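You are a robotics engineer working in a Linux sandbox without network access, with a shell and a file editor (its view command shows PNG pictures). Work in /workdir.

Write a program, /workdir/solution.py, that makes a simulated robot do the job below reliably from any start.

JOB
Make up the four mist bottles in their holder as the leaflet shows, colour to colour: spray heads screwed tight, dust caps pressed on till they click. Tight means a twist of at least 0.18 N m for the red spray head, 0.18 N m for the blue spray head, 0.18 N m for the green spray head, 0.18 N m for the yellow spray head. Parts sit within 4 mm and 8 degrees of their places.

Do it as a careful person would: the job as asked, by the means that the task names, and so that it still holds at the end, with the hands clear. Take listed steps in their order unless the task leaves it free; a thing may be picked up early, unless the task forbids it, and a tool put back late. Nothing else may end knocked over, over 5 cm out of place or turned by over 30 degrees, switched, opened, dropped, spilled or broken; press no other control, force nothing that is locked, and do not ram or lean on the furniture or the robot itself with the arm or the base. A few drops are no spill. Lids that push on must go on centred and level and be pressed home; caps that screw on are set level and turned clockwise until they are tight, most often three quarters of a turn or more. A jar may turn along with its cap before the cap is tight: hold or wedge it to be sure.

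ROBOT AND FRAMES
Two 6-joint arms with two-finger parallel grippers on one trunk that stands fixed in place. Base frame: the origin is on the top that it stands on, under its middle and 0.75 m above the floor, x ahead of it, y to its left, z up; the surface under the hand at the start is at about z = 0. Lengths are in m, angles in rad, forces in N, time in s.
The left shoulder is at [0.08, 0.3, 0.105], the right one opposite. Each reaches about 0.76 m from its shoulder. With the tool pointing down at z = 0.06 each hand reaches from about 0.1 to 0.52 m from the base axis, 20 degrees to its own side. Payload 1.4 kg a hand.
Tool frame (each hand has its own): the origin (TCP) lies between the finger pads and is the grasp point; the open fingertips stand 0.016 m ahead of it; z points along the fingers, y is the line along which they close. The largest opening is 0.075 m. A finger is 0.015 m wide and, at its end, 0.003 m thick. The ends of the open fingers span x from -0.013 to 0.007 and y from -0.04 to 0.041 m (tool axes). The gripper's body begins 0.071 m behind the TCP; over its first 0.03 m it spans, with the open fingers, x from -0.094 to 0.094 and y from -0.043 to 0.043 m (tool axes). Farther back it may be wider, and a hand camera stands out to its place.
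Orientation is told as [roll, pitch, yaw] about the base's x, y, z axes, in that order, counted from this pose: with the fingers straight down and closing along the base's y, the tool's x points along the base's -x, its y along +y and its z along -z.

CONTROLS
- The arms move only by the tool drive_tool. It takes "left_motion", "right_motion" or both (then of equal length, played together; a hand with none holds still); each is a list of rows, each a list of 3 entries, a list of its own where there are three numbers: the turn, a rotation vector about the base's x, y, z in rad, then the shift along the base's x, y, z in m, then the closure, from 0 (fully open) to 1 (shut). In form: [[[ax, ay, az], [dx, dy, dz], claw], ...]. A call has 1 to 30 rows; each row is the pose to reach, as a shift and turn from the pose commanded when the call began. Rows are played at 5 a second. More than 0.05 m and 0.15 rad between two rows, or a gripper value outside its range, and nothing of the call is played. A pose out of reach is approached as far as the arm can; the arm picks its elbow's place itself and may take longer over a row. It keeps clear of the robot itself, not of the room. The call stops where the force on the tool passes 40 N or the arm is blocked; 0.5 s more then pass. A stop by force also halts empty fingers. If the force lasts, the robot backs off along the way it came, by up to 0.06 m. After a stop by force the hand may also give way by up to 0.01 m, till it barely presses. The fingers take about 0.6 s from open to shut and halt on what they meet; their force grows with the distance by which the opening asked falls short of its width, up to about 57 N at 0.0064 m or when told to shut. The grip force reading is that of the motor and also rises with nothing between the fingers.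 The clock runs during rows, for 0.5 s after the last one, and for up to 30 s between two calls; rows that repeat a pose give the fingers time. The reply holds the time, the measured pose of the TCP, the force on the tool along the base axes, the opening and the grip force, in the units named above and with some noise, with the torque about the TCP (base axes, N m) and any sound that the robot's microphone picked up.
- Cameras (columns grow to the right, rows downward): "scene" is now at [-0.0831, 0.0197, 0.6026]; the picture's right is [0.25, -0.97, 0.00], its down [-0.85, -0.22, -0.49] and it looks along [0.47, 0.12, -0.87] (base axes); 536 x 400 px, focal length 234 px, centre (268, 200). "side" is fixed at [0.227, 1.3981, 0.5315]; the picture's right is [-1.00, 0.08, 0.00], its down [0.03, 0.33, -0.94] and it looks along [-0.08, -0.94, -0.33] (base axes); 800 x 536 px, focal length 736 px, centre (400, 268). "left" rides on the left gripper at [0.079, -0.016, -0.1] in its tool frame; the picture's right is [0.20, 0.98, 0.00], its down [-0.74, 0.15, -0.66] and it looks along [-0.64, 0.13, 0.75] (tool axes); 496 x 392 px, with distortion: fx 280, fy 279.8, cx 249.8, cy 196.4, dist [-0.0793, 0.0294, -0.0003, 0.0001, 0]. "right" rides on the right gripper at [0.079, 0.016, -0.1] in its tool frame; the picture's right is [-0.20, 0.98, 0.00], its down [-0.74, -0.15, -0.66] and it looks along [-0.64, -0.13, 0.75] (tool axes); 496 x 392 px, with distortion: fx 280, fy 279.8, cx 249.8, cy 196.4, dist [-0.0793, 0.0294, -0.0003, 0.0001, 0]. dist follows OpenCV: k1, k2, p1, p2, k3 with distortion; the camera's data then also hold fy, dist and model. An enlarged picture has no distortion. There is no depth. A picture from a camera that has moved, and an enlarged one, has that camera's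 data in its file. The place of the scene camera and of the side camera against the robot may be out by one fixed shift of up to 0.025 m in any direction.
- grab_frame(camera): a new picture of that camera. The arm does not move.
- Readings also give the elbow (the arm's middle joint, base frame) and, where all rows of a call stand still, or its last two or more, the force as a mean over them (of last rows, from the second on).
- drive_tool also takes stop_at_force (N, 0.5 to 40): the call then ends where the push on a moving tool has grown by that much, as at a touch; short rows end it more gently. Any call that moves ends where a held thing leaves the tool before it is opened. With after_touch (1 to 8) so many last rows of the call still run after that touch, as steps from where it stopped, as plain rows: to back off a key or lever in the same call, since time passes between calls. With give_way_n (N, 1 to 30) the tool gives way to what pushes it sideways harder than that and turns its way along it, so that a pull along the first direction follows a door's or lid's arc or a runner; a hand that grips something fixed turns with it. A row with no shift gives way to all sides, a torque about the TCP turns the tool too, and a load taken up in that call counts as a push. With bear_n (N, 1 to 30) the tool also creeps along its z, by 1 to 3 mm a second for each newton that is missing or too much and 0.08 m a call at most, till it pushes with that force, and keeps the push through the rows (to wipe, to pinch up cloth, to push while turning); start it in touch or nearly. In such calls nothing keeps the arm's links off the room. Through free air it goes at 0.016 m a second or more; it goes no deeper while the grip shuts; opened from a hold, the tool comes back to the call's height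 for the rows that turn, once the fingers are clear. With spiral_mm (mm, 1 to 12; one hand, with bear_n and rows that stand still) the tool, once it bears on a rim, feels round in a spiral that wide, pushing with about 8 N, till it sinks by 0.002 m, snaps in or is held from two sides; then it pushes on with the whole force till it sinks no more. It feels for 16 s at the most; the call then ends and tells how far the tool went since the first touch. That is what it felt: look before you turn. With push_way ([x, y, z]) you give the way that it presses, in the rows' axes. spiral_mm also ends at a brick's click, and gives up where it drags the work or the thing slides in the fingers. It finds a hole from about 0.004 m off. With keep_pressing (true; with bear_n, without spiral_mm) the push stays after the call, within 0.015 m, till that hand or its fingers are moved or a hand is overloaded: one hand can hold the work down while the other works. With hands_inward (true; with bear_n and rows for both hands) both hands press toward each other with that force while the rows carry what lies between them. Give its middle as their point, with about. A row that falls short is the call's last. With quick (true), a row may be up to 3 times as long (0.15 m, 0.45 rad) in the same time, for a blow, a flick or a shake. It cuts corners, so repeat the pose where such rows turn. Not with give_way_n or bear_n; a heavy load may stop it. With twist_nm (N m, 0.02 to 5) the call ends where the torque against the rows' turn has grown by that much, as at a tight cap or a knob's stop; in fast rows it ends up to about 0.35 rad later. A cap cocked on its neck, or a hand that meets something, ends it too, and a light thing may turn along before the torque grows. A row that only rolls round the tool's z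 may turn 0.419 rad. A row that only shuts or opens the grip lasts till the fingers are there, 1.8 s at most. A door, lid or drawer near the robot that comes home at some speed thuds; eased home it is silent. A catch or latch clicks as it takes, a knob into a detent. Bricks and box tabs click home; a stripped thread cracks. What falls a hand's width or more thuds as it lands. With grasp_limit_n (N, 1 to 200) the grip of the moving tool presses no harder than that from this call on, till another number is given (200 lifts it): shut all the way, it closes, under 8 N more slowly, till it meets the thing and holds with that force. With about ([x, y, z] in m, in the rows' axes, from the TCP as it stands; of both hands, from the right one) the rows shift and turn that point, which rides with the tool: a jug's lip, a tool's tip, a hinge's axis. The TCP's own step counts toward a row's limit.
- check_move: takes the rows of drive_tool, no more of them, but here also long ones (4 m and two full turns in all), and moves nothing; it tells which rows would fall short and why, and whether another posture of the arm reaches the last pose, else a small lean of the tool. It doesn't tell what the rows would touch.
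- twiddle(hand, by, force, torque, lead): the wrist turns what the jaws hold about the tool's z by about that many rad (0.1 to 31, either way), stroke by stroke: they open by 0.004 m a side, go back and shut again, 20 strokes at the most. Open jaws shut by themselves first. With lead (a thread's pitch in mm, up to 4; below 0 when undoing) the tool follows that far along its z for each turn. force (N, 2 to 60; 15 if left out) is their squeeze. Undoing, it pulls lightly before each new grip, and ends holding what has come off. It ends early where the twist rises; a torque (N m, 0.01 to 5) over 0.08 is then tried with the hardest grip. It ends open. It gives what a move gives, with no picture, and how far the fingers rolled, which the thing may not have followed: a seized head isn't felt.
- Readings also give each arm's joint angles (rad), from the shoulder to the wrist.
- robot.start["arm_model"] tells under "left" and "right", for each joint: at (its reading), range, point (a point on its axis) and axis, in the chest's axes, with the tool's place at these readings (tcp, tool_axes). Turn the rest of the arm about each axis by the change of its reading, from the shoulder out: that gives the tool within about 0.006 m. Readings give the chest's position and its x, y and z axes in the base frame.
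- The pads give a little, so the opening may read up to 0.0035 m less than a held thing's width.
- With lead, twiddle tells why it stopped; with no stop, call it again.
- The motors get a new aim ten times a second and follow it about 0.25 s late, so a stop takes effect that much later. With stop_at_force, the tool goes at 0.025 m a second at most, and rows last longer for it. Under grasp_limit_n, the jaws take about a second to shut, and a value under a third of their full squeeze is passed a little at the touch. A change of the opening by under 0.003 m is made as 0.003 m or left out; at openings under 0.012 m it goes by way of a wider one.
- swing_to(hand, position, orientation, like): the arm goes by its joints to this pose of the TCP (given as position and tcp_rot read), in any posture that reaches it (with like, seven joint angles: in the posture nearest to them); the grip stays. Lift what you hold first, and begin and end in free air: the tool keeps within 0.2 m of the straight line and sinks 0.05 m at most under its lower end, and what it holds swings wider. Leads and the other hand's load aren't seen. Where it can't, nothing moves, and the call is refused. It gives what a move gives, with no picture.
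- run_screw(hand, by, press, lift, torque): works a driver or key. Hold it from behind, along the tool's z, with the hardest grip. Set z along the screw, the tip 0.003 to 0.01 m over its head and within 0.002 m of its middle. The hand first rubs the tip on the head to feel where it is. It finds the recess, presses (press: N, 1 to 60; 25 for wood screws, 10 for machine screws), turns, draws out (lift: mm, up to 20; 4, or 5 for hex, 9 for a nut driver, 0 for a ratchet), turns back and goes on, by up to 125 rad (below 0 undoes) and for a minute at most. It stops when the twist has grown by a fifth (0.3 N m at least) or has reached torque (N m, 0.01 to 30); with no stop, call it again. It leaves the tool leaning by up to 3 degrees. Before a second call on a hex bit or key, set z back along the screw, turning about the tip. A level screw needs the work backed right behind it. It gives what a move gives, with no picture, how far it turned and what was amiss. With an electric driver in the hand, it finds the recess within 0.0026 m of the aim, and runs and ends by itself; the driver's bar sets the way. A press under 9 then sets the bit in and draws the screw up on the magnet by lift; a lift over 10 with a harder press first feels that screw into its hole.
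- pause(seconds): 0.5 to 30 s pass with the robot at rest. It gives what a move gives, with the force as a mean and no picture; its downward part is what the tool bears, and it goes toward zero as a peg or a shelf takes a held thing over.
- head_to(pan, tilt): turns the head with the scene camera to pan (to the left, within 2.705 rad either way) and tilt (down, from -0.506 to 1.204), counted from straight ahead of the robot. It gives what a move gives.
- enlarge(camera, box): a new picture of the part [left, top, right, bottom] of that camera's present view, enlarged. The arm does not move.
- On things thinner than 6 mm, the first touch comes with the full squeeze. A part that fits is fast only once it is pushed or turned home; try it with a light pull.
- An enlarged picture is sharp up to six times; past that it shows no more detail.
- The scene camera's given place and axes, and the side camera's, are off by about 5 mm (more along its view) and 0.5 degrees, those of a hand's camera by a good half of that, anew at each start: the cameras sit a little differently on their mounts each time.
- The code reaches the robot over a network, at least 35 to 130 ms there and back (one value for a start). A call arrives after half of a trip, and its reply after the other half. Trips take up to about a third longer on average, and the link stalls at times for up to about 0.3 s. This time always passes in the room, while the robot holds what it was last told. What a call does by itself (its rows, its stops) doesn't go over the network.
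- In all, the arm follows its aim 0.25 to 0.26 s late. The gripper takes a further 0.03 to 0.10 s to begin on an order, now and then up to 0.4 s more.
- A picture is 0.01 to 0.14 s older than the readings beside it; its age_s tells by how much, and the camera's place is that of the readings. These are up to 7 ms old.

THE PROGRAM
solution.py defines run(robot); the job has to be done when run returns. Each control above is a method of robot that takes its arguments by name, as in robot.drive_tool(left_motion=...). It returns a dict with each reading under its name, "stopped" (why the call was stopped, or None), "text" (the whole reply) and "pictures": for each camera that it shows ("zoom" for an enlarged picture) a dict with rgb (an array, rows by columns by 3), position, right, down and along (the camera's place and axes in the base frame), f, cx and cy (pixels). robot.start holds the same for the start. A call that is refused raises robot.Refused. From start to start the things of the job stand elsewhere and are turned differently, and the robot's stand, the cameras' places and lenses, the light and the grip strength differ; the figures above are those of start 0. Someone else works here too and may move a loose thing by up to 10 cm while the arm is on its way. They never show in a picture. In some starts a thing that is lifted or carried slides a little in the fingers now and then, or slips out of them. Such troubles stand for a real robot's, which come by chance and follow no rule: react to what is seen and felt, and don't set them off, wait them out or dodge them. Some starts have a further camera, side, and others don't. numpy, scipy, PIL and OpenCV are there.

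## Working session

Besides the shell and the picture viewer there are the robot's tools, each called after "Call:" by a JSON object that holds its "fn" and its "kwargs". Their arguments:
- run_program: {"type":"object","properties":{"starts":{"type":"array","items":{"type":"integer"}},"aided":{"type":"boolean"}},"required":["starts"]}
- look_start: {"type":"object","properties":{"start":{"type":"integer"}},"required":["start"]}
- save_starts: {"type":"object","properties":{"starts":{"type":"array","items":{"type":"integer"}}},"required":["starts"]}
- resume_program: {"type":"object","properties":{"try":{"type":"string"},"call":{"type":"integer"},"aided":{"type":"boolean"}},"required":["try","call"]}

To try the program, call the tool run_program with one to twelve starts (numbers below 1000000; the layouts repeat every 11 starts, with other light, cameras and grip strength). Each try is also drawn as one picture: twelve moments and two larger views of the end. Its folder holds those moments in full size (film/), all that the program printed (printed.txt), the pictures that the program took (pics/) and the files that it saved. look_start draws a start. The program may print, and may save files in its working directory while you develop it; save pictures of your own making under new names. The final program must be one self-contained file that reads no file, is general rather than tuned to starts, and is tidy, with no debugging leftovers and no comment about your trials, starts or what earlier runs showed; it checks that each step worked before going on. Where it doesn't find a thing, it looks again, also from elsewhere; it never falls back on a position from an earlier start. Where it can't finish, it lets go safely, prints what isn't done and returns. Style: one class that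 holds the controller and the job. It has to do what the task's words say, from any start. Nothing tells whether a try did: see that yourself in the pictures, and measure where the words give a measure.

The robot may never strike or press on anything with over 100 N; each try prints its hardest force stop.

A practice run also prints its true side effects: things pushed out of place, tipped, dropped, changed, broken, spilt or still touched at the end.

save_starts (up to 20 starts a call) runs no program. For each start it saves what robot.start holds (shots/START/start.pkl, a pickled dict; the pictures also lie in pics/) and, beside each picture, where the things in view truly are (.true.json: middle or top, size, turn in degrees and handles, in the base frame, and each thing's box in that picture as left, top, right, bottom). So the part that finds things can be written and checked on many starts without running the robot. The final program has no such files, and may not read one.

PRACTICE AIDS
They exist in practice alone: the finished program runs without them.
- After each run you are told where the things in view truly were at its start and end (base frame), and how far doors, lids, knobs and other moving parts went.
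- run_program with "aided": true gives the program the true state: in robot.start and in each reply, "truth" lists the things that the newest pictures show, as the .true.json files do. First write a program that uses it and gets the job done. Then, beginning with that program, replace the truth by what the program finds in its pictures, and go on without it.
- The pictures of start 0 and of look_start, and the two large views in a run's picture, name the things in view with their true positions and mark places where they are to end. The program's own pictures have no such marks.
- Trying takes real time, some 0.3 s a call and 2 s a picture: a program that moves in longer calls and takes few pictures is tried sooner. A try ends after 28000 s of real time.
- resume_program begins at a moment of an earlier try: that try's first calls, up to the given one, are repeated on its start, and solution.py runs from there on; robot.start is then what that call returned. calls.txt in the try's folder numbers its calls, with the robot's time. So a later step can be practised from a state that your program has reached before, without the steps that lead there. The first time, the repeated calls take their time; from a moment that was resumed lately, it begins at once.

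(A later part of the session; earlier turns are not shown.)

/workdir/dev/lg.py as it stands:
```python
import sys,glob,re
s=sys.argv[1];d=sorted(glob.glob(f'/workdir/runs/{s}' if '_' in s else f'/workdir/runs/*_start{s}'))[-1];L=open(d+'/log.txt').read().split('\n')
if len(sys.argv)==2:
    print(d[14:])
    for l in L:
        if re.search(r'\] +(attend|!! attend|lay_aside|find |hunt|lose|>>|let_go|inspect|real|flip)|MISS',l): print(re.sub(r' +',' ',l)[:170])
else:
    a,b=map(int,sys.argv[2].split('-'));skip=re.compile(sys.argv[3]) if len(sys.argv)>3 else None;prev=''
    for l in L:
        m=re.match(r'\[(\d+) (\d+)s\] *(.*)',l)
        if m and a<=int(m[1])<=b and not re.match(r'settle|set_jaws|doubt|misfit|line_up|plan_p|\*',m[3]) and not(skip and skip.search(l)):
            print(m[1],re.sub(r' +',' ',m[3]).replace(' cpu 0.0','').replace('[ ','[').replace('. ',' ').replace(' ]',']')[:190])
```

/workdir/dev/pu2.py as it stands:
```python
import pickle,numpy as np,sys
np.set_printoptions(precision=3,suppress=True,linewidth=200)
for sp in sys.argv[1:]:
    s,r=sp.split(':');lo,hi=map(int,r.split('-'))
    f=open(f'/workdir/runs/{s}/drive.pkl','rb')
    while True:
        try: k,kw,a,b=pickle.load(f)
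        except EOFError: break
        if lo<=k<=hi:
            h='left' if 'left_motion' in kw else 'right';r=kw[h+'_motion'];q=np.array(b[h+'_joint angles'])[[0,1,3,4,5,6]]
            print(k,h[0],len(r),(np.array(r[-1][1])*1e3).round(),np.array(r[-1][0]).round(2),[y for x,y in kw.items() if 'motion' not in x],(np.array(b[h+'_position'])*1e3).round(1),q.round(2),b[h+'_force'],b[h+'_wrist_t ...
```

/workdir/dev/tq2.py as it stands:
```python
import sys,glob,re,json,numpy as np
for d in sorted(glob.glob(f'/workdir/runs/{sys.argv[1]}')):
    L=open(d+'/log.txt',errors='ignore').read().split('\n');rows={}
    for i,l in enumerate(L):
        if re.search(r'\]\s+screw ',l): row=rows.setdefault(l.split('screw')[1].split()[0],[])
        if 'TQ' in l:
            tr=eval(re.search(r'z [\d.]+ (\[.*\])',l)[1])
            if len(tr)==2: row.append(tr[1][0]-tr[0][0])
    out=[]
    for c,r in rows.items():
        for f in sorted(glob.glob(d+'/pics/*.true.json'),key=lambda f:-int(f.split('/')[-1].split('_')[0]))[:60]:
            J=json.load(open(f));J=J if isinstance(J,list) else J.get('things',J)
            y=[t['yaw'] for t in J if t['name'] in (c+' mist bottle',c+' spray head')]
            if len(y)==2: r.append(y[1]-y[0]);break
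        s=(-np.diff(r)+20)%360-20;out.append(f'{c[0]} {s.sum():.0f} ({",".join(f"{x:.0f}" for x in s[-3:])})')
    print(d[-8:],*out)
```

Call:
{"fn": "run_program", "kwargs": {"starts": [85,86,87,88,89,90,91,92,93,94,95], "aided": true}}

```text
start 85: the program ran to its end; ended at 1898 s after 1287 calls; force stops 0; side effects: none; picture: runs/045_start85/film.png
truly, at the start (base frame, m): bottle holder middle [0.282, -0.13, 0.02], turned -90.0 degrees; red mist bottle middle [0.426, -0.15, 0.068], turned 36.0 degrees; dip tube middle [0.309, -0.407, 0.077], turned -75.0 degrees; blue mist bottle middle [0.385, 0.135, 0.068], turned -85.0 degrees; dip tube middle [0.321, -0.453, 0.077], turned -75.0 degrees; green mist bottle middle [0.203, 0.188, 0.068], turned 53.0 degrees; dip tube middle [0.334, -0.5, 0.077], turned -75.0 degrees; yellow mist bottle middle [0.183, -0.132, 0.068], turned 96.0 degrees; dip tube middle [0.346, -0.546, 0.077], turned -75.0 degrees; red spray head middle [0.021, -0.569, 0.013], turned 132.0 degrees; red dust cap middle [0.54, -0.465, 0.012], turned 17.0 degrees; blue spray head middle [0.418, -0.283, 0.013], turned 117.0 degrees; blue dust cap middle [0.429, -0.221, 0.012], turned -145.0 degrees; green spray head middle [0.178, -0.202, 0.013], turned -102.0 degrees; green dust cap middle [0.315, -0.667, 0.012], turned 25.0 degrees; yellow spray head middle [0.185, -0.592, 0.013], turned -93.0 degrees
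truly, at the end (base frame, m): bottle holder middle [0.288, -0.129, 0.02], turned -92.0 degrees; red mist bottle middle [0.291, -0.017, 0.073], turned -2.0 degrees; dip tube middle [0.291, -0.089, 0.09], turned -73.0 degrees; blue mist bottle middle [0.29, -0.09, 0.073], turned 169.0 degrees; dip tube middle [0.288, -0.165, 0.09], turned -78.0 degrees; green mist bottle middle [0.287, -0.166, 0.073], turned -45.0 degrees; dip tube middle [0.287, -0.241, 0.09], turned -96.0 degrees; yellow mist bottle middle [0.286, -0.242, 0.073], turned 24.0 degrees; dip tube middle [0.291, -0.017, 0.09], turned -115.0 degrees; red spray head middle [0.291, -0.017, 0.147], turned -36.0 degrees; red dust cap middle [0.291, -0.017, 0.16], turned -35.0 degrees; blue spray head middle [0.29, -0.09, 0.147], turned -51.0 degrees; blue dust cap middle [0.29, -0.09, 0.159], turned 101.0 degrees; green spray head middle [0.287, -0.166, 0.147], turned -86.0 degrees; green dust cap middle [0.287, -0.166, 0.159], turned 97.0 degrees; yellow spray head middle [0.286, -0.242, 0.147], turned -48.0 degrees
All four bottles are made up.

start 86: the program ran to its end; ended at 2039 s after 1406 calls; force stops 0; side effects: none; picture: runs/045_start86/film.png
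truly, at the start (base frame, m): bottle holder middle [0.185, 0.505, 0.02], turned 175.0 degrees; red mist bottle middle [0.397, 0.55, 0.068], turned -145.0 degrees; dip tube middle [0.393, 0.106, 0.077], turned -89.0 degrees; blue mist bottle middle [0.293, 0.72, 0.068], turned -133.0 degrees; dip tube middle [0.394, 0.058, 0.077], turned -89.0 degrees; green mist bottle middle [0.211, 0.871, 0.068], turned 95.0 degrees; dip tube middle [0.395, 0.01, 0.077], turned -89.0 degrees; yellow mist bottle middle [0.087, 0.663, 0.068], turned 98.0 degrees; dip tube middle [0.396, -0.038, 0.077], turned -89.0 degrees; red spray head middle [0.232, 0.391, 0.013], turned -43.0 degrees; red dust cap middle [0.313, 0.345, 0.012], turned -156.0 degrees; blue spray head middle [0.167, -0.108, 0.013], turned -123.0 degrees; blue dust cap middle [0.169, 0.088, 0.012], turned -107.0 degrees; green spray head middle [0.362, 0.323, 0.013], turned 179.0 degrees; green dust cap middle [0.253, -0.003, 0.012], turned 51.0 degrees; yellow spray head middle [0.212, 0.198, 0.013], turned -80.0 degrees
truly, at the end (base frame, m): bottle holder middle [0.185, 0.508, 0.02], turned 175.0 degrees; red mist bottle middle [0.298, 0.499, 0.073], turned 132.0 degrees; dip tube middle [0.147, 0.513, 0.09], turned -63.0 degrees; blue mist bottle middle [0.223, 0.506, 0.073], turned 103.0 degrees; dip tube middle [0.072, 0.519, 0.09], turned -23.0 degrees; green mist bottle middle [0.147, 0.512, 0.073], turned -26.0 degrees; dip tube middle [0.223, 0.506, 0.09], turned -74.0 degrees; yellow mist bottle middle [0.072, 0.519, 0.073], turned 85.0 degrees; dip tube middle [0.298, 0.499, 0.09], turned -84.0 degrees; red spray head middle [0.298, 0.499, 0.147], turned 48.0 degrees; red dust cap middle [0.298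, 0.499, 0.16], turned 157.0 degrees; blue spray head middle [0.223, 0.506, 0.147], turned 3.0 degrees; blue dust cap middle [0.223, 0.506, 0.159], turned 173.0 degrees; green spray head middle [0.147, 0.512, 0.147], turned 53.0 degrees; green dust cap middle [0.147, 0.512, 0.159], turned -170.0 degrees; yellow dust cap middle [0.055, 0.121, 0.012], turned 5.0 degrees
Not done: yellow dust cap of the yellow bottle

start 87: the program ran to its end; ended at 2715 s after 1985 calls; force stops 1, the hardest at 40 N; side effects: none; picture: runs/045_start87/film.png
truly, at the start (base frame, m): bottle holder middle [0.286, 0.22, 0.02], turned -29.0 degrees; red mist bottle middle [0.524, 0.554, 0.068], turned -59.0 degrees; dip tube middle [0.269, -0.036, 0.077], turned -150.0 degrees; blue mist bottle middle [0.584, 0.412, 0.068], turned 35.0 degrees; dip tube middle [0.228, -0.06, 0.077], turned -150.0 degrees; green mist bottle middle [0.643, 0.582, 0.068], turned -65.0 degrees; dip tube middle [0.186, -0.085, 0.077], turned -150.0 degrees; yellow mist bottle middle [0.501, 0.272, 0.068], turned 123.0 degrees; dip tube middle [0.145, -0.109, 0.077], turned -150.0 degrees; red spray head middle [0.281, -0.198, 0.013], turned -39.0 degrees; red dust cap middle [0.035, 0.103, 0.012], turned 168.0 degrees; blue spray head middle [0.018, -0.158, 0.013], turned 130.0 degrees; blue dust cap middle [0.099, 0.122, 0.012], turned 127.0 degrees; green spray head middle [0.054, -0.085, 0.013], turned 56.0 degrees; green dust cap middle [0.32, -0.107, 0.012], turned -88.0 degrees; yellow spray head middle [0.132, 0.184, 0.013], turned -172.0 degrees
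truly, at the end (base frame, m): bottle holder middle [0.296, 0.239, 0.02], turned -36.0 degrees; red mist bottle middle [0.206, 0.307, 0.073], turned 150.0 degrees; blue mist bottle middle [0.266, 0.261, 0.073], turned -96.0 degrees; dip tube middle [0.207, 0.307, 0.09], turned 65.0 degrees; green mist bottle middle [0.328, 0.216, 0.073], turned -122.0 degrees; dip tube middle [0.389, 0.172, 0.09], turned -146.0 degrees; yellow mist bottle middle [0.388, 0.171, 0.073], turned 62.0 degrees; dip tube middle [0.329, 0.216, 0.09], turned -178.0 degrees; red spray head middle [0.206, 0.307, 0.147], turned -34.0 degrees; red dust cap middle [0.206, 0.307, 0.159], turned 161.0 degrees; blue spray head middle [0.266, 0.261, 0.147], turned -40.0 degrees; blue dust cap middle [0.266, 0.261, 0.159], turned 151.0 degrees; green spray head middle [0.328, 0.216, 0.147], turned -14.0 degrees; green dust cap middle [0.328, 0.216, 0.159], turned 134.0 degrees; yellow spray head middle [0.388, 0.171, 0.147], turned 72.0 degrees; yellow dust cap middle [0.388, 0.171, 0.159], turned 147.0 degrees
All four bottles are made up.

start 88: the program ran to its end; ended at 2107 s after 1482 calls; force stops 0; side effects: none; picture: runs/045_start88/film.png
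truly, at the start (base frame, m): bottle holder middle [0.321, 0.141, 0.02], turned -90.0 degrees; red mist bottle middle [0.12, 0.133, 0.068], turned -8.0 degrees; dip tube middle [0.404, -0.169, 0.077], turned -65.0 degrees; blue mist bottle middle [0.16, 0.603, 0.068], turned 49.0 degrees; dip tube middle [0.425, -0.212, 0.077], turned -65.0 degrees; green mist bottle middle [0.121, 0.4, 0.068], turned -137.0 degrees; dip tube middle [0.445, -0.256, 0.077], turned -65.0 degrees; yellow mist bottle middle [0.209, 0.262, 0.068], turned 36.0 degrees; dip tube middle [0.465, -0.299, 0.077], turned -65.0 degrees; red spray head middle [0.423, -0.023, 0.013], turned 131.0 degrees; red dust cap middle [0.244, -0.393, 0.012], turned 89.0 degrees; blue spray head middle [0.143, -0.389, 0.013], turned -119.0 degrees; blue dust cap middle [0.319, -0.331, 0.012], turned -140.0 degrees; green spray head middle [0.194, 0.025, 0.013], turned -9.0 degrees; green dust cap middle [0.26, -0.063, 0.012], turned 169.0 degrees; yellow spray head middle [0.161, -0.124, 0.013], turned 70.0 degrees
truly, at the end (base frame, m): bottle holder middle [0.331, 0.139, 0.02], turned -89.0 degrees; red mist bottle middle [0.33, 0.254, 0.073], turned -14.0 degrees; dip tube middle [0.331, 0.254, 0.09], turned -38.0 degrees; blue mist bottle middle [0.332, 0.177, 0.073], turned -127.0 degrees; dip tube middle [0.333, 0.177, 0.09], turned -120.0 degrees; green mist bottle middle [0.332, 0.101, 0.073], turned -135.0 degrees; dip tube middle [0.332, 0.101, 0.09], turned -113.0 degrees; yellow mist bottle middle [0.333, 0.025, 0.073], turned -27.0 degrees; dip tube middle [0.334, 0.025, 0.09], turned -85.0 degrees; red spray head middle [0.33, 0.254, 0.147], turned -72.0 degrees; red dust cap middle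 [0.33, 0.254, 0.159], turned 123.0 degrees; blue spray head middle [0.332, 0.177, 0.147], turned -4.0 degrees; blue dust cap middle [0.332, 0.177, 0.159], turned 97.0 degrees; green spray head middle [0.332, 0.101, 0.147], turned -17.0 degrees; green dust cap middle [0.332, 0.101, 0.159], turned 99.0 degrees; yellow spray head middle [0.333, 0.025, 0.147], turned 38.0 degrees
All four bottles are made up.

start 89: the program ran to its end; ended at 2488 s after 1709 calls; force stops 1, the hardest at 40 N; side effects: none; picture: runs/045_start89/film.png
truly, at the start (base frame, m): bottle holder middle [0.282, -0.167, 0.02], turned 10.0 degrees; red mist bottle middle [0.159, -0.062, 0.068], turned -15.0 degrees; dip tube middle [0.369, -0.389, 0.077], turned -87.0 degrees; blue mist bottle middle [0.251, 0.257, 0.068], turned 1.0 degrees; dip tube middle [0.372, -0.437, 0.077], turned -87.0 degrees; green mist bottle middle [0.378, 0.07, 0.068], turned 14.0 degrees; dip tube middle [0.375, -0.485, 0.077], turned -87.0 degrees; yellow mist bottle middle [0.247, 0.167, 0.068], turned 8.0 degrees; dip tube middle [0.378, -0.533, 0.077], turned -87.0 degrees; red spray head middle [0.281, -0.479, 0.013], turned 87.0 degrees; red dust cap middle [0.281, -0.546, 0.012], turned 173.0 degrees; blue spray head middle [0.077, -0.587, 0.013], turned -102.0 degrees; blue dust cap middle [0.272, -0.65, 0.012], turned -162.0 degrees; green spray head middle [0.236, -0.294, 0.013], turned -119.0 degrees; green dust cap middle [0.229, -0.383, 0.012], turned -112.0 degrees; yellow spray head middle [0.498, -0.497, 0.013], turned -48.0 degrees
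truly, at the end (base frame, m): bottle holder middle [0.288, -0.177, 0.02], turned 14.0 degrees; red mist bottle middle [0.176, -0.205, 0.073], turned -103.0 degrees; dip tube middle [0.252, -0.184, 0.09], turned -112.0 degrees; blue mist bottle middle [0.251, -0.185, 0.073], turned -101.0 degrees; dip tube middle [0.176, -0.206, 0.09], turned 139.0 degrees; green mist bottle middle [0.326, -0.166, 0.073], turned -109.0 degrees; dip tube middle [0.399, -0.147, 0.09], turned -57.0 degrees; yellow mist bottle middle [0.399, -0.147, 0.073], turned -146.0 degrees; dip tube middle [0.326, -0.167, 0.09], turned -82.0 degrees; red spray head middle [0.176, -0.205, 0.147], turned -123.0 degrees; red dust cap middle [0.176, -0.205, 0.159], turned 27.0 degrees; blue spray head middle [0.251, -0.185, 0.147], turned -7.0 degrees; blue dust cap middle [0.251, -0.185, 0.159], turned 162.0 degrees; green spray head middle [0.326, -0.166, 0.147], turned -81.0 degrees; green dust cap middle [0.326, -0.166, 0.159], turned 22.0 degrees; yellow spray head middle [0.399, -0.147, 0.147], turned -147.0 degrees
All four bottles are made up.

start 90: the program ran to its end; ended at 2229 s after 1443 calls; force stops 0; side effects: none; picture: runs/045_start90/film.png
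truly, at the start (base frame, m): bottle holder middle [0.285, -0.228, 0.02], turned -85.0 degrees; red mist bottle middle [0.125, -0.094, 0.068], turned 108.0 degrees; dip tube middle [0.351, -0.504, 0.077], turned -93.0 degrees; blue mist bottle middle [0.246, 0.053, 0.068], turned -77.0 degrees; dip tube middle [0.348, -0.552, 0.077], turned -93.0 degrees; green mist bottle middle [0.082, 0.093, 0.068], turned -55.0 degrees; dip tube middle [0.346, -0.6, 0.077], turned -93.0 degrees; yellow mist bottle middle [0.129, 0.022, 0.023], turned 2.0 degrees; dip tube middle [0.343, -0.648, 0.077], turned -93.0 degrees; red spray head middle [0.428, -0.611, 0.013], turned -129.0 degrees; red dust cap middle [0.202, -0.399, 0.012], turned -11.0 degrees; blue spray head middle [0.195, -0.633, 0.013], turned 9.0 degrees; blue dust cap middle [0.142, -0.189, 0.012], turned 95.0 degrees; green spray head middle [0.359, -0.738, 0.013], turned 146.0 degrees; green dust cap middle [0.208, -0.536, 0.012], turned -168.0 degrees; yellow spray head middle [0.1, -0.441, 0.013], turned -132.0 degrees
truly, at the end (base frame, m): bottle holder middle [0.288, -0.227, 0.02], turned -84.0 degrees; red mist bottle middle [0.277, -0.112, 0.073], turned 4.0 degrees; dip tube middle [0.277, -0.112, 0.09], turned -57.0 degrees; blue mist bottle middle [0.286, -0.189, 0.073], turned -158.0 degrees; dip tube middle [0.294, -0.266, 0.09], turned -101.0 degrees; green mist bottle middle [0.293, -0.265, 0.073], turned -150.0 degrees; dip tube middle [0.301, -0.339, 0.09], turned -100.0 degrees; yellow mist bottle middle [0.301, -0.34, 0.073], turned 67.0 degrees; dip tube middle [0.286, -0.189, 0.09], turned -91.0 degrees; red spray head middle [0.277, -0.112, 0.147], turned -117.0 degrees; red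 dust cap middle [0.277, -0.112, 0.16], turned 106.0 degrees; blue spray head middle [0.286, -0.189, 0.147], turned -39.0 degrees; blue dust cap middle [0.286, -0.189, 0.159], turned 103.0 degrees; green spray head middle [0.293, -0.265, 0.147], turned 17.0 degrees; green dust cap middle [0.293, -0.265, 0.159], turned 57.0 degrees; yellow spray head middle [0.301, -0.34, 0.147], turned 24.0 degrees
All four bottles are made up.

start 91: the program ran to its end; ended at 2070 s after 1396 calls; force stops 0; side effects: none; picture: runs/045_start91/film.png
truly, at the start (base frame, m): bottle holder middle [0.282, 0.17, 0.02], turned -90.0 degrees; red mist bottle middle [0.213, 0.406, 0.068], turned 157.0 degrees; dip tube middle [0.369, -0.08, 0.077], turned -84.0 degrees; blue mist bottle middle [0.367, 0.243, 0.068], turned -170.0 degrees; dip tube middle [0.375, -0.128, 0.077], turned -84.0 degrees; green mist bottle middle [0.312, 0.494, 0.068], turned -66.0 degrees; dip tube middle [0.38, -0.176, 0.077], turned -84.0 degrees; yellow mist bottle middle [0.264, 0.591, 0.068], turned -174.0 degrees; dip tube middle [0.386, -0.224, 0.077], turned -84.0 degrees; red spray head middle [0.136, 0.17, 0.013], turned -20.0 degrees; red dust cap middle [0.392, 0.156, 0.012], turned 84.0 degrees; blue spray head middle [0.456, -0.118, 0.013], turned -30.0 degrees; blue dust cap middle [0.204, 0.125, 0.012], turned 174.0 degrees; green spray head middle [0.159, -0.325, 0.013], turned 138.0 degrees; green dust cap middle [0.371, 0.084, 0.012], turned -169.0 degrees; yellow spray head middle [0.055, -0.085, 0.013], turned -10.0 degrees
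truly, at the end (base frame, m): bottle holder middle [0.289, 0.168, 0.02], turned -89.0 degrees; red mist bottle middle [0.288, 0.283, 0.073], turned 56.0 degrees; dip tube middle [0.288, 0.206, 0.09], turned 160.0 degrees; blue mist bottle middle [0.288, 0.206, 0.073], turned 15.0 degrees; dip tube middle [0.291, 0.128, 0.09], turned -98.0 degrees; green mist bottle middle [0.29, 0.128, 0.073], turned 146.0 degrees; dip tube middle [0.293, 0.054, 0.09], turned -145.0 degrees; yellow mist bottle middle [0.293, 0.055, 0.073], turned 20.0 degrees; dip tube middle [0.289, 0.283, 0.09], turned -72.0 degrees; red spray head middle [0.288, 0.283, 0.147], turned 4.0 degrees; red dust cap middle [0.288, 0.283, 0.159], turned 105.0 degrees; blue spray head middle [0.288, 0.206, 0.147], turned -112.0 degrees; blue dust cap middle [0.288, 0.206, 0.159], turned 113.0 degrees; green spray head middle [0.29, 0.128, 0.147], turned -24.0 degrees; green dust cap middle [0.29, 0.128, 0.159], turned 115.0 degrees; yellow spray head middle [0.293, 0.055, 0.147], turned 48.0 degrees
All four bottles are made up.

start 92: the program ran to its end; ended at 2245 s after 1533 calls; force stops 2, the hardest at 40 N; side effects: none; picture: runs/045_start92/film.png
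truly, at the start (base frame, m): bottle holder middle [0.274, 0.053, 0.02], turned -89.0 degrees; red mist bottle middle [0.236, 0.256, 0.068], turned 88.0 degrees; dip tube middle [0.359, -0.231, 0.077], turned -92.0 degrees; blue mist bottle middle [0.406, 0.037, 0.068], turned 10.0 degrees; dip tube middle [0.357, -0.279, 0.077], turned -92.0 degrees; green mist bottle middle [0.188, 0.425, 0.068], turned -2.0 degrees; dip tube middle [0.356, -0.327, 0.077], turned -92.0 degrees; yellow mist bottle middle [0.138, 0.102, 0.068], turned 103.0 degrees; dip tube middle [0.355, -0.375, 0.077], turned -92.0 degrees; red spray head middle [0.367, -0.142, 0.013], turned -163.0 degrees; red dust cap middle [0.246, -0.158, 0.012], turned -141.0 degrees; blue spray head middle [0.461, -0.207, 0.013], turned -106.0 degrees; blue dust cap middle [0.044, -0.141, 0.012], turned 169.0 degrees; green spray head middle [0.144, 0.029, 0.013], turned -70.0 degrees; green dust cap middle [0.166, -0.341, 0.012], turned 113.0 degrees; yellow spray head middle [0.412, -0.055, 0.013], turned -74.0 degrees
truly, at the end (base frame, m): bottle holder middle [0.277, 0.057, 0.02], turned -90.0 degrees; red mist bottle middle [0.278, 0.17, 0.073], turned -16.0 degrees; dip tube middle [0.276, 0.02, 0.09], turned -149.0 degrees; blue mist bottle middle [0.278, 0.095, 0.073], turned -63.0 degrees; dip tube middle [0.278, 0.169, 0.09], turned -93.0 degrees; green mist bottle middle [0.277, 0.019, 0.073], turned -167.0 degrees; dip tube middle [0.278, 0.094, 0.09], turned -87.0 degrees; yellow mist bottle middle [0.276, -0.056, 0.073], turned 45.0 degrees; dip tube middle [0.276, -0.056, 0.09], turned -100.0 degrees; red spray head middle [0.278, 0.17, 0.147], turned -162.0 degrees; red dust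 cap middle [0.278, 0.17, 0.159], turned -7.0 degrees; blue spray head middle [0.278, 0.095, 0.147], turned -74.0 degrees; blue dust cap middle [0.278, 0.095, 0.159], turned 120.0 degrees; green spray head middle [0.277, 0.019, 0.147], turned -71.0 degrees; green dust cap middle [0.277, 0.019, 0.159], turned 85.0 degrees; yellow spray head middle [0.276, -0.056, 0.147], turned -72.0 degrees
All four bottles are made up.

start 93: the program ran to its end; ended at 2066 s after 1401 calls; force stops 0; side effects: none; picture: runs/045_start93/film.png
truly, at the start (base frame, m): bottle holder middle [0.324, 0.195, 0.02], turned 89.0 degrees; red mist bottle middle [0.298, 0.414, 0.068], turned -153.0 degrees; dip tube middle [0.432, -0.085, 0.077], turned -90.0 degrees; blue mist bottle middle [0.09, 0.157, 0.068], turned -154.0 degrees; dip tube middle [0.433, -0.133, 0.077], turned -90.0 degrees; green mist bottle middle [0.192, 0.491, 0.068], turned 122.0 degrees; dip tube middle [0.434, -0.182, 0.077], turned -89.0 degrees; yellow mist bottle middle [0.418, 0.419, 0.068], turned 122.0 degrees; dip tube middle [0.433, -0.229, 0.077], turned -90.0 degrees; red spray head middle [0.424, 0.051, 0.013], turned -125.0 degrees; red dust cap middle [0.26, -0.141, 0.012], turned 18.0 degrees; blue spray head middle [0.179, -0.136, 0.013], turned 156.0 degrees; blue dust cap middle [0.163, 0.112, 0.012], turned -126.0 degrees; green spray head middle [0.422, 0.162, 0.013], turned 91.0 degrees; green dust cap middle [0.22, 0.012, 0.012], turned -123.0 degrees; yellow spray head middle [0.156, 0.037, 0.013], turned 161.0 degrees
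truly, at the end (base frame, m): bottle holder middle [0.326, 0.195, 0.02], turned 89.0 degrees; red mist bottle middle [0.325, 0.08, 0.073], turned 74.0 degrees; dip tube middle [0.328, 0.232, 0.09], turned -136.0 degrees; blue mist bottle middle [0.326, 0.158, 0.073], turned 139.0 degrees; dip tube middle [0.327, 0.158, 0.09], turned -133.0 degrees; green mist bottle middle [0.328, 0.232, 0.073], turned -55.0 degrees; dip tube middle [0.328, 0.308, 0.09], turned -86.0 degrees; yellow mist bottle middle [0.328, 0.309, 0.073], turned -11.0 degrees; dip tube middle [0.325, 0.08, 0.09], turned -150.0 degrees; red spray head middle [0.325, 0.08, 0.147], turned -11.0 degrees; red dust cap middle [0.325, 0.08, 0.159], turned 147.0 degrees; blue spray head middle [0.326, 0.158, 0.147], turned -41.0 degrees; blue dust cap middle [0.326, 0.158, 0.16], turned 110.0 degrees; green spray head middle [0.328, 0.232, 0.147], turned -71.0 degrees; green dust cap middle [0.328, 0.232, 0.159], turned 116.0 degrees; yellow spray head middle [0.328, 0.309, 0.147], turned -122.0 degrees
All four bottles are made up.

start 94: the program ran to its end; ended at 2151 s after 1490 calls; force stops 0; side effects: none; picture: runs/045_start94/film.png
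truly, at the start (base frame, m): bottle holder middle [0.361, 0.022, 0.02], turned 97.0 degrees; red mist bottle middle [0.223, 0.397, 0.068], turned -138.0 degrees; dip tube middle [0.381, -0.288, 0.077], turned -98.0 degrees; blue mist bottle middle [0.135, 0.037, 0.068], turned -118.0 degrees; dip tube middle [0.375, -0.336, 0.077], turned -98.0 degrees; green mist bottle middle [0.355, 0.25, 0.068], turned 53.0 degrees; dip tube middle [0.369, -0.383, 0.077], turned -98.0 degrees; yellow mist bottle middle [0.2, 0.125, 0.068], turned 179.0 degrees; dip tube middle [0.362, -0.431, 0.077], turned -98.0 degrees; red spray head middle [0.26, -0.172, 0.013], turned -180.0 degrees; red dust cap middle [0.293, -0.411, 0.012], turned 136.0 degrees; blue spray head middle [0.154, -0.226, 0.013], turned -77.0 degrees; blue dust cap middle [0.092, -0.033, 0.012], turned 102.0 degrees; green spray head middle [0.346, -0.216, 0.013], turned 35.0 degrees; green dust cap middle [0.136, -0.391, 0.012], turned 33.0 degrees; yellow spray head middle [0.486, -0.251, 0.013], turned -119.0 degrees
truly, at the end (base frame, m): bottle holder middle [0.37, 0.027, 0.02], turned 95.0 degrees; red mist bottle middle [0.379, -0.086, 0.073], turned 36.0 degrees; dip tube middle [0.38, -0.085, 0.09], turned 180.0 degrees; blue mist bottle middle [0.373, -0.01, 0.073], turned -142.0 degrees; dip tube middle [0.374, -0.01, 0.09], turned -87.0 degrees; green mist bottle middle [0.365, 0.064, 0.073], turned -42.0 degrees; dip tube middle [0.366, 0.064, 0.09], turned -123.0 degrees; yellow mist bottle middle [0.359, 0.141, 0.073], turned 125.0 degrees; dip tube middle [0.36, 0.14, 0.09], turned -91.0 degrees; red spray head middle [0.379, -0.086, 0.147], turned -1.0 degrees; red dust cap middle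 [0.379, -0.086, 0.159], turned 76.0 degrees; blue spray head middle [0.373, -0.01, 0.147], turned -79.0 degrees; blue dust cap middle [0.373, -0.01, 0.159], turned 69.0 degrees; green spray head middle [0.365, 0.064, 0.147], turned -23.0 degrees; green dust cap middle [0.365, 0.064, 0.159], turned 118.0 degrees; yellow spray head middle [0.359, 0.141, 0.147], turned -71.0 degrees
All four bottles are made up.

start 95: the program ran to its end; ended at 2125 s after 1463 calls; force stops 0; side effects: none; picture: runs/045_start95/film.png
truly, at the start (base frame, m): bottle holder middle [0.287, 0.288, 0.02], turned -92.0 degrees; red mist bottle middle [0.332, 0.682, 0.068], turned -36.0 degrees; dip tube middle [0.427, -0.003, 0.077], turned -87.0 degrees; blue mist bottle middle [0.299, 0.536, 0.068], turned -126.0 degrees; dip tube middle [0.429, -0.051, 0.077], turned -87.0 degrees; green mist bottle middle [0.09, 0.497, 0.068], turned 141.0 degrees; dip tube middle [0.431, -0.099, 0.077], turned -87.0 degrees; yellow mist bottle middle [0.203, 0.399, 0.068], turned -90.0 degrees; dip tube middle [0.433, -0.147, 0.077], turned -87.0 degrees; red spray head middle [0.189, 0.146, 0.013], turned 56.0 degrees; red dust cap middle [0.384, 0.126, 0.012], turned -23.0 degrees; blue spray head middle [0.134, -0.217, 0.013], turned -47.0 degrees; blue dust cap middle [0.38, 0.25, 0.012], turned 177.0 degrees; green spray head middle [0.096, 0.118, 0.013], turned -43.0 degrees; green dust cap middle [0.247, 0.053, 0.012], turned -166.0 degrees; yellow spray head middle [0.117, -0.005, 0.013], turned -21.0 degrees
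truly, at the end (base frame, m): bottle holder middle [0.293, 0.289, 0.02], turned -94.0 degrees; red mist bottle middle [0.301, 0.403, 0.073], turned -158.0 degrees; blue mist bottle middle [0.296, 0.328, 0.073], turned 176.0 degrees; dip tube middle [0.297, 0.328, 0.09], turned -57.0 degrees; green mist bottle middle [0.292, 0.252, 0.073], turned -83.0 degrees; dip tube middle [0.287, 0.176, 0.09], turned -101.0 degrees; yellow mist bottle middle [0.287, 0.176, 0.073], turned 64.0 degrees; dip tube middle [0.292, 0.252, 0.09], turned -112.0 degrees; red spray head middle [0.301, 0.403, 0.147], turned -97.0 degrees; red dust cap middle [0.301, 0.403, 0.159], turned 79.0 degrees; blue spray head middle [0.296, 0.328, 0.147], turned 8.0 degrees; blue dust cap middle [0.296, 0.328, 0.159], turned 70.0 degrees; green spray head middle [0.292, 0.252, 0.147], turned -66.0 degrees; green dust cap middle [0.292, 0.252, 0.159], turned 123.0 degrees; yellow spray head middle [0.287, 0.176, 0.147], turned 60.0 degrees; yellow dust cap middle [0.287, 0.176, 0.159], turned 99.0 degrees
All four bottles are made up.
```

```bash
cd /workdir/dev; python ev.py 045; grep -c TIPPED ../runs/045*/log.txt; grep TIPPED ../runs/045*/log.txt | cut -c8-120 | head -20; python tq2.py '045_*'
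```

```text
045_start85 OK | 
045_start86 Not done: yellow dust cap of the yellow bottle | 1129 yhe is not | 1131 find yhe | 1341 REACH x2 | 1342 left hand is blocked | 1354 REACH x2 | 1355 left hand is blocked | 1364 REACH x2 | 1365 left hand is blocked | 1375 REACH x2 | 1376 left hand is blocked | 1388 REACH x2 | 1389 left hand is blocked | 1399 REACH x2 | 1400 left hand is blocked
045_start87 OK | 789 BLK x7 | 893 right arm does not reach | 1103 F40 | 1637 REACH x4 | 1954 find yca
045_start88 OK | 
045_start89 OK | 657 REACH x2 | 1019 F40
045_start90 OK | 
045_start91 OK | 
045_start92 OK | 577 F40 | 625 right arm does not reach | 1281 F40
045_start93 OK | 
045_start94 OK | 
045_start95 OK | 315 right arm does not reach
../runs/045_start85/log.txt:0
../runs/045_start86/log.txt:0
../runs/045_start87/log.txt:1
../runs/045_start88/log.txt:0
../runs/045_start89/log.txt:2
../runs/045_start90/log.txt:0
../runs/045_start91/log.txt:0
../runs/045_start92/log.txt:1
../runs/045_start93/log.txt:0
../runs/045_start94/log.txt:1
../runs/045_start95/log.txt:1
/045_start87/log.txt:[1220 1611s]    TIPPED green mist bottle 0.70->0.81 0
/045_start89/log.txt:[829 1151s]      TIPPED blue spray head 0.33->0.87 33
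/045_start89/log.txt:[1299 1880s]     TIPPED green mist bottle 0.41->0.87 0
/045_start92/log.txt:[622 875s]      TIPPED blue mist bottle 0.65->0.76 0
/045_start94/log.txt:[794 1122s]     TIPPED yellow mist bottle 0.54->0.89 7
/045_start95/log.txt:[315 432s]      TIPPED green mist bottle 0.45->0.76 7
_start85 r 1154 (126,114,32) b 1148 (125,87,60) g 1153 (113,112,7) y 1153 (107,80,10)
_start86 r 1153 (134,70,0) b 1153 (115,96,23) g 1152 (117,90,16) y 1153 (116,96,9)
_start87 r 1153 (10,30,0) b 1155 (3,66,7) g 1153 (106,78,20) y 1152 (104,80,8)
_start88 r 1154 (117,103,3) b 1155 (105,82,14) g 1155 (125,84,63) y 1144 (106,78,0)
_start89 r 1154 (14,0,0) b 1153 (79,14,0) g 1152 (128,114,38) y 1153 (117,103,11)
_start90 r 1151 (117,104,0) b 1153 (108,78,16) g 1154 (97,81,15) y 1151 (117,104,2)
_start91 r 1154 (107,80,10) b 1150 (80,11,-1) g 1154 (116,111,5) y 1153 (125,110,36)
_start92 r 1156 (70,23,0) g 1147 (128,117,20) y 1153 (115,96,10) b 1151 (73,17,-1)
_start93 r 1152 (125,120,29) b 1148 (135,75,4) g 1152 (126,99,47) y 1153 (117,90,22)
_start94 r 1153 (117,102,10) b 1140 (116,96,0) g 1141 (106,79,9) y 1152 (115,102,11)
_start95 r 1154 (127,116,39) b 1152 (104,80,16) g 1145 (116,99,7) y 1152 (116,102,5)
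```

```bash
cd /workdir/dev; python lg.py 86 1318-1356 | cut -c1-230; python pu2.py 045_start86:1338-1342 | cut -c1-260
```

```text
1319 left [0.4 -0.1 -0.6] [-0.5 0.1 0.1] F [1.4, 0.4, 1.2]
1323 left [-0.8 -0.2 -0.4] [-0.1 0 0.1] F [-0.9, 0.4, 1.9]
1324 >> heard: snap
1326 left [0.7 2.1 1.6] [0.6 -0.3 0.1] F [-0.7, -1.2, -4.0]
1326 attend yellow dust cap
1326 -> 0.3987 -0.1491 1.571
1326 pick_up yellow dust cap
1326 make_out_ends yellow dust cap 2
1326 take_view left [0.06, 0.12, 0.01]
1326 route left [-1.03, -0.01, 2.16, 1.37, 0.35, -1.56] 2 legs cpu 0.1
1329 flip yellow dust cap
1329 see#1329 left f732 0.1s yca:0.92/3 | yca 
1329 take_view left [0.06, 0.12, 0.01]
1329 route left [-1.17, -0.22, 2.23, 1.28, 0.46, 1.1] 2 legs cpu 0.3
1332 see#1332 left f741 0.1s yca:0.91/1 | yca 
1332 -> left ? [-8.9 1.6 15] cpu 0.3
1333 gap 0.0442 0.0
1333 route left [-1.43, -0.19, 2.19, 1.14, 0.2, 0.06] 2 legs cpu 0.2
1336 see#1336 left f262 0.1s yca:0.97/0 ra:1.00/0 | yca 
1338 left [-0.3 0.2 0.6] [0 0.1 -0.1] F [-0.5, 0.0, 0.0]
1339 see#1339 left f637 0.1s yca:0.94/5 | yca 
1340 left [-0.4 -0.3 0.4] [-0.1 -0.1 -0.2] F [-0.4, 0.8, -1.6]
1341 >> left hand out of reach, approached as far as the arm can: row 2 (row 2: the arm would meet the robot's body; short by 0.004 m and 0.0 rad)
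1342 >> left hand out of reach, approached as far as the arm can: row 1 (row 1: the arm would meet the robot's body; short by 0.006 m and 0.0 rad)
1342 !! settle RuntimeError('the left hand is blocked')
1342 !! pick_up RuntimeError('the left hand is blocked')
1342 !! attend RuntimeError('the left hand is blocked')
1342 recover
1344 left [0.5 -1.6 -0.2] [0 -0.1 -0] F [-0.3, -0.4, -1.4]
1344 attend yellow dust cap
1344 -> 0.3989 -0.149 1.57
1344 pick_up yellow dust cap
1344 make_out_ends yellow dust cap 2
1344 -> left ? [-8.9 1.6 15] cpu 0.3
1344 gap 0.0442 0.2
1344 route left [-1.43, -0.19, 2.19, 1.15, 0.2, 0.06] 1 legs
1346 see#1346 left f262 0.1s yca:0.98/1 ra:0.99/0 | yca 
1348 left [0.2 -0.5 0.4] [-0.2 0.3 -0.1] F [0.7, 0.1, -0.1]
1349 see#1349 left f641 0.0s yca:0.93/0 | yca 
1353 left [0.2 -0.9 1.2] [-0.2 0.2 0.2] F [1.1, 0.8, -1.2]
1354 >> left hand out of reach, approached as far as the arm can: row 2 (row 2: the arm would meet the robot's body; short by 0.003 m and 0.0 rad)
1355 >> left hand out of reach, approached as far as the arm can: row 1 (row 1: the arm would meet the robot's body; short by 0.007 m and 0.0 rad)
1355 !! settle RuntimeError('the left hand is blocked')
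1355 !! pick_up RuntimeError('the left hand is blocked')
1355 !! attend RuntimeError('the left hand is blocked')
1355 recover
1338 l 2 [ 2.  1. -2.] [0. 0. 0.] [] [ 49.2 110.8  55.1] [ 1.45 -0.18  2.27  0.98  1.37 -0.  ] [-0.5, 0.0, 0.0] [0.0, -0.02, 0.0] 
1340 l 2 [ 1. -1.  2.] [-0.   -0.01 -0.  ] [] [ 50.2 110.9  55.3] [ 1.45 -0.18  2.27  0.99  1.37 -0.01] [-0.4, 0.8, -1.6] [0.0, 0.0, 0.01] 
1341 l 4 [ -7.  -0. -31.] [ 0. -0. -0.] [] [ 47.4 110.1  39.3] [ 1.46 -0.16  2.32  0.91  1.37  0.  ] [0.6, -0.4, -0.4] [-0.02, 0.0, -0.05] 
1342 l 3 [ -4.  -1. -13.] [ 0.  0. -0.] [] [ 47.5 110.3  39.3] [ 1.46 -0.16  2.32  0.91  1.37  0.  ] [0.1, 0.9, 0.9] [0.02, 0.0, 0.02] 
```

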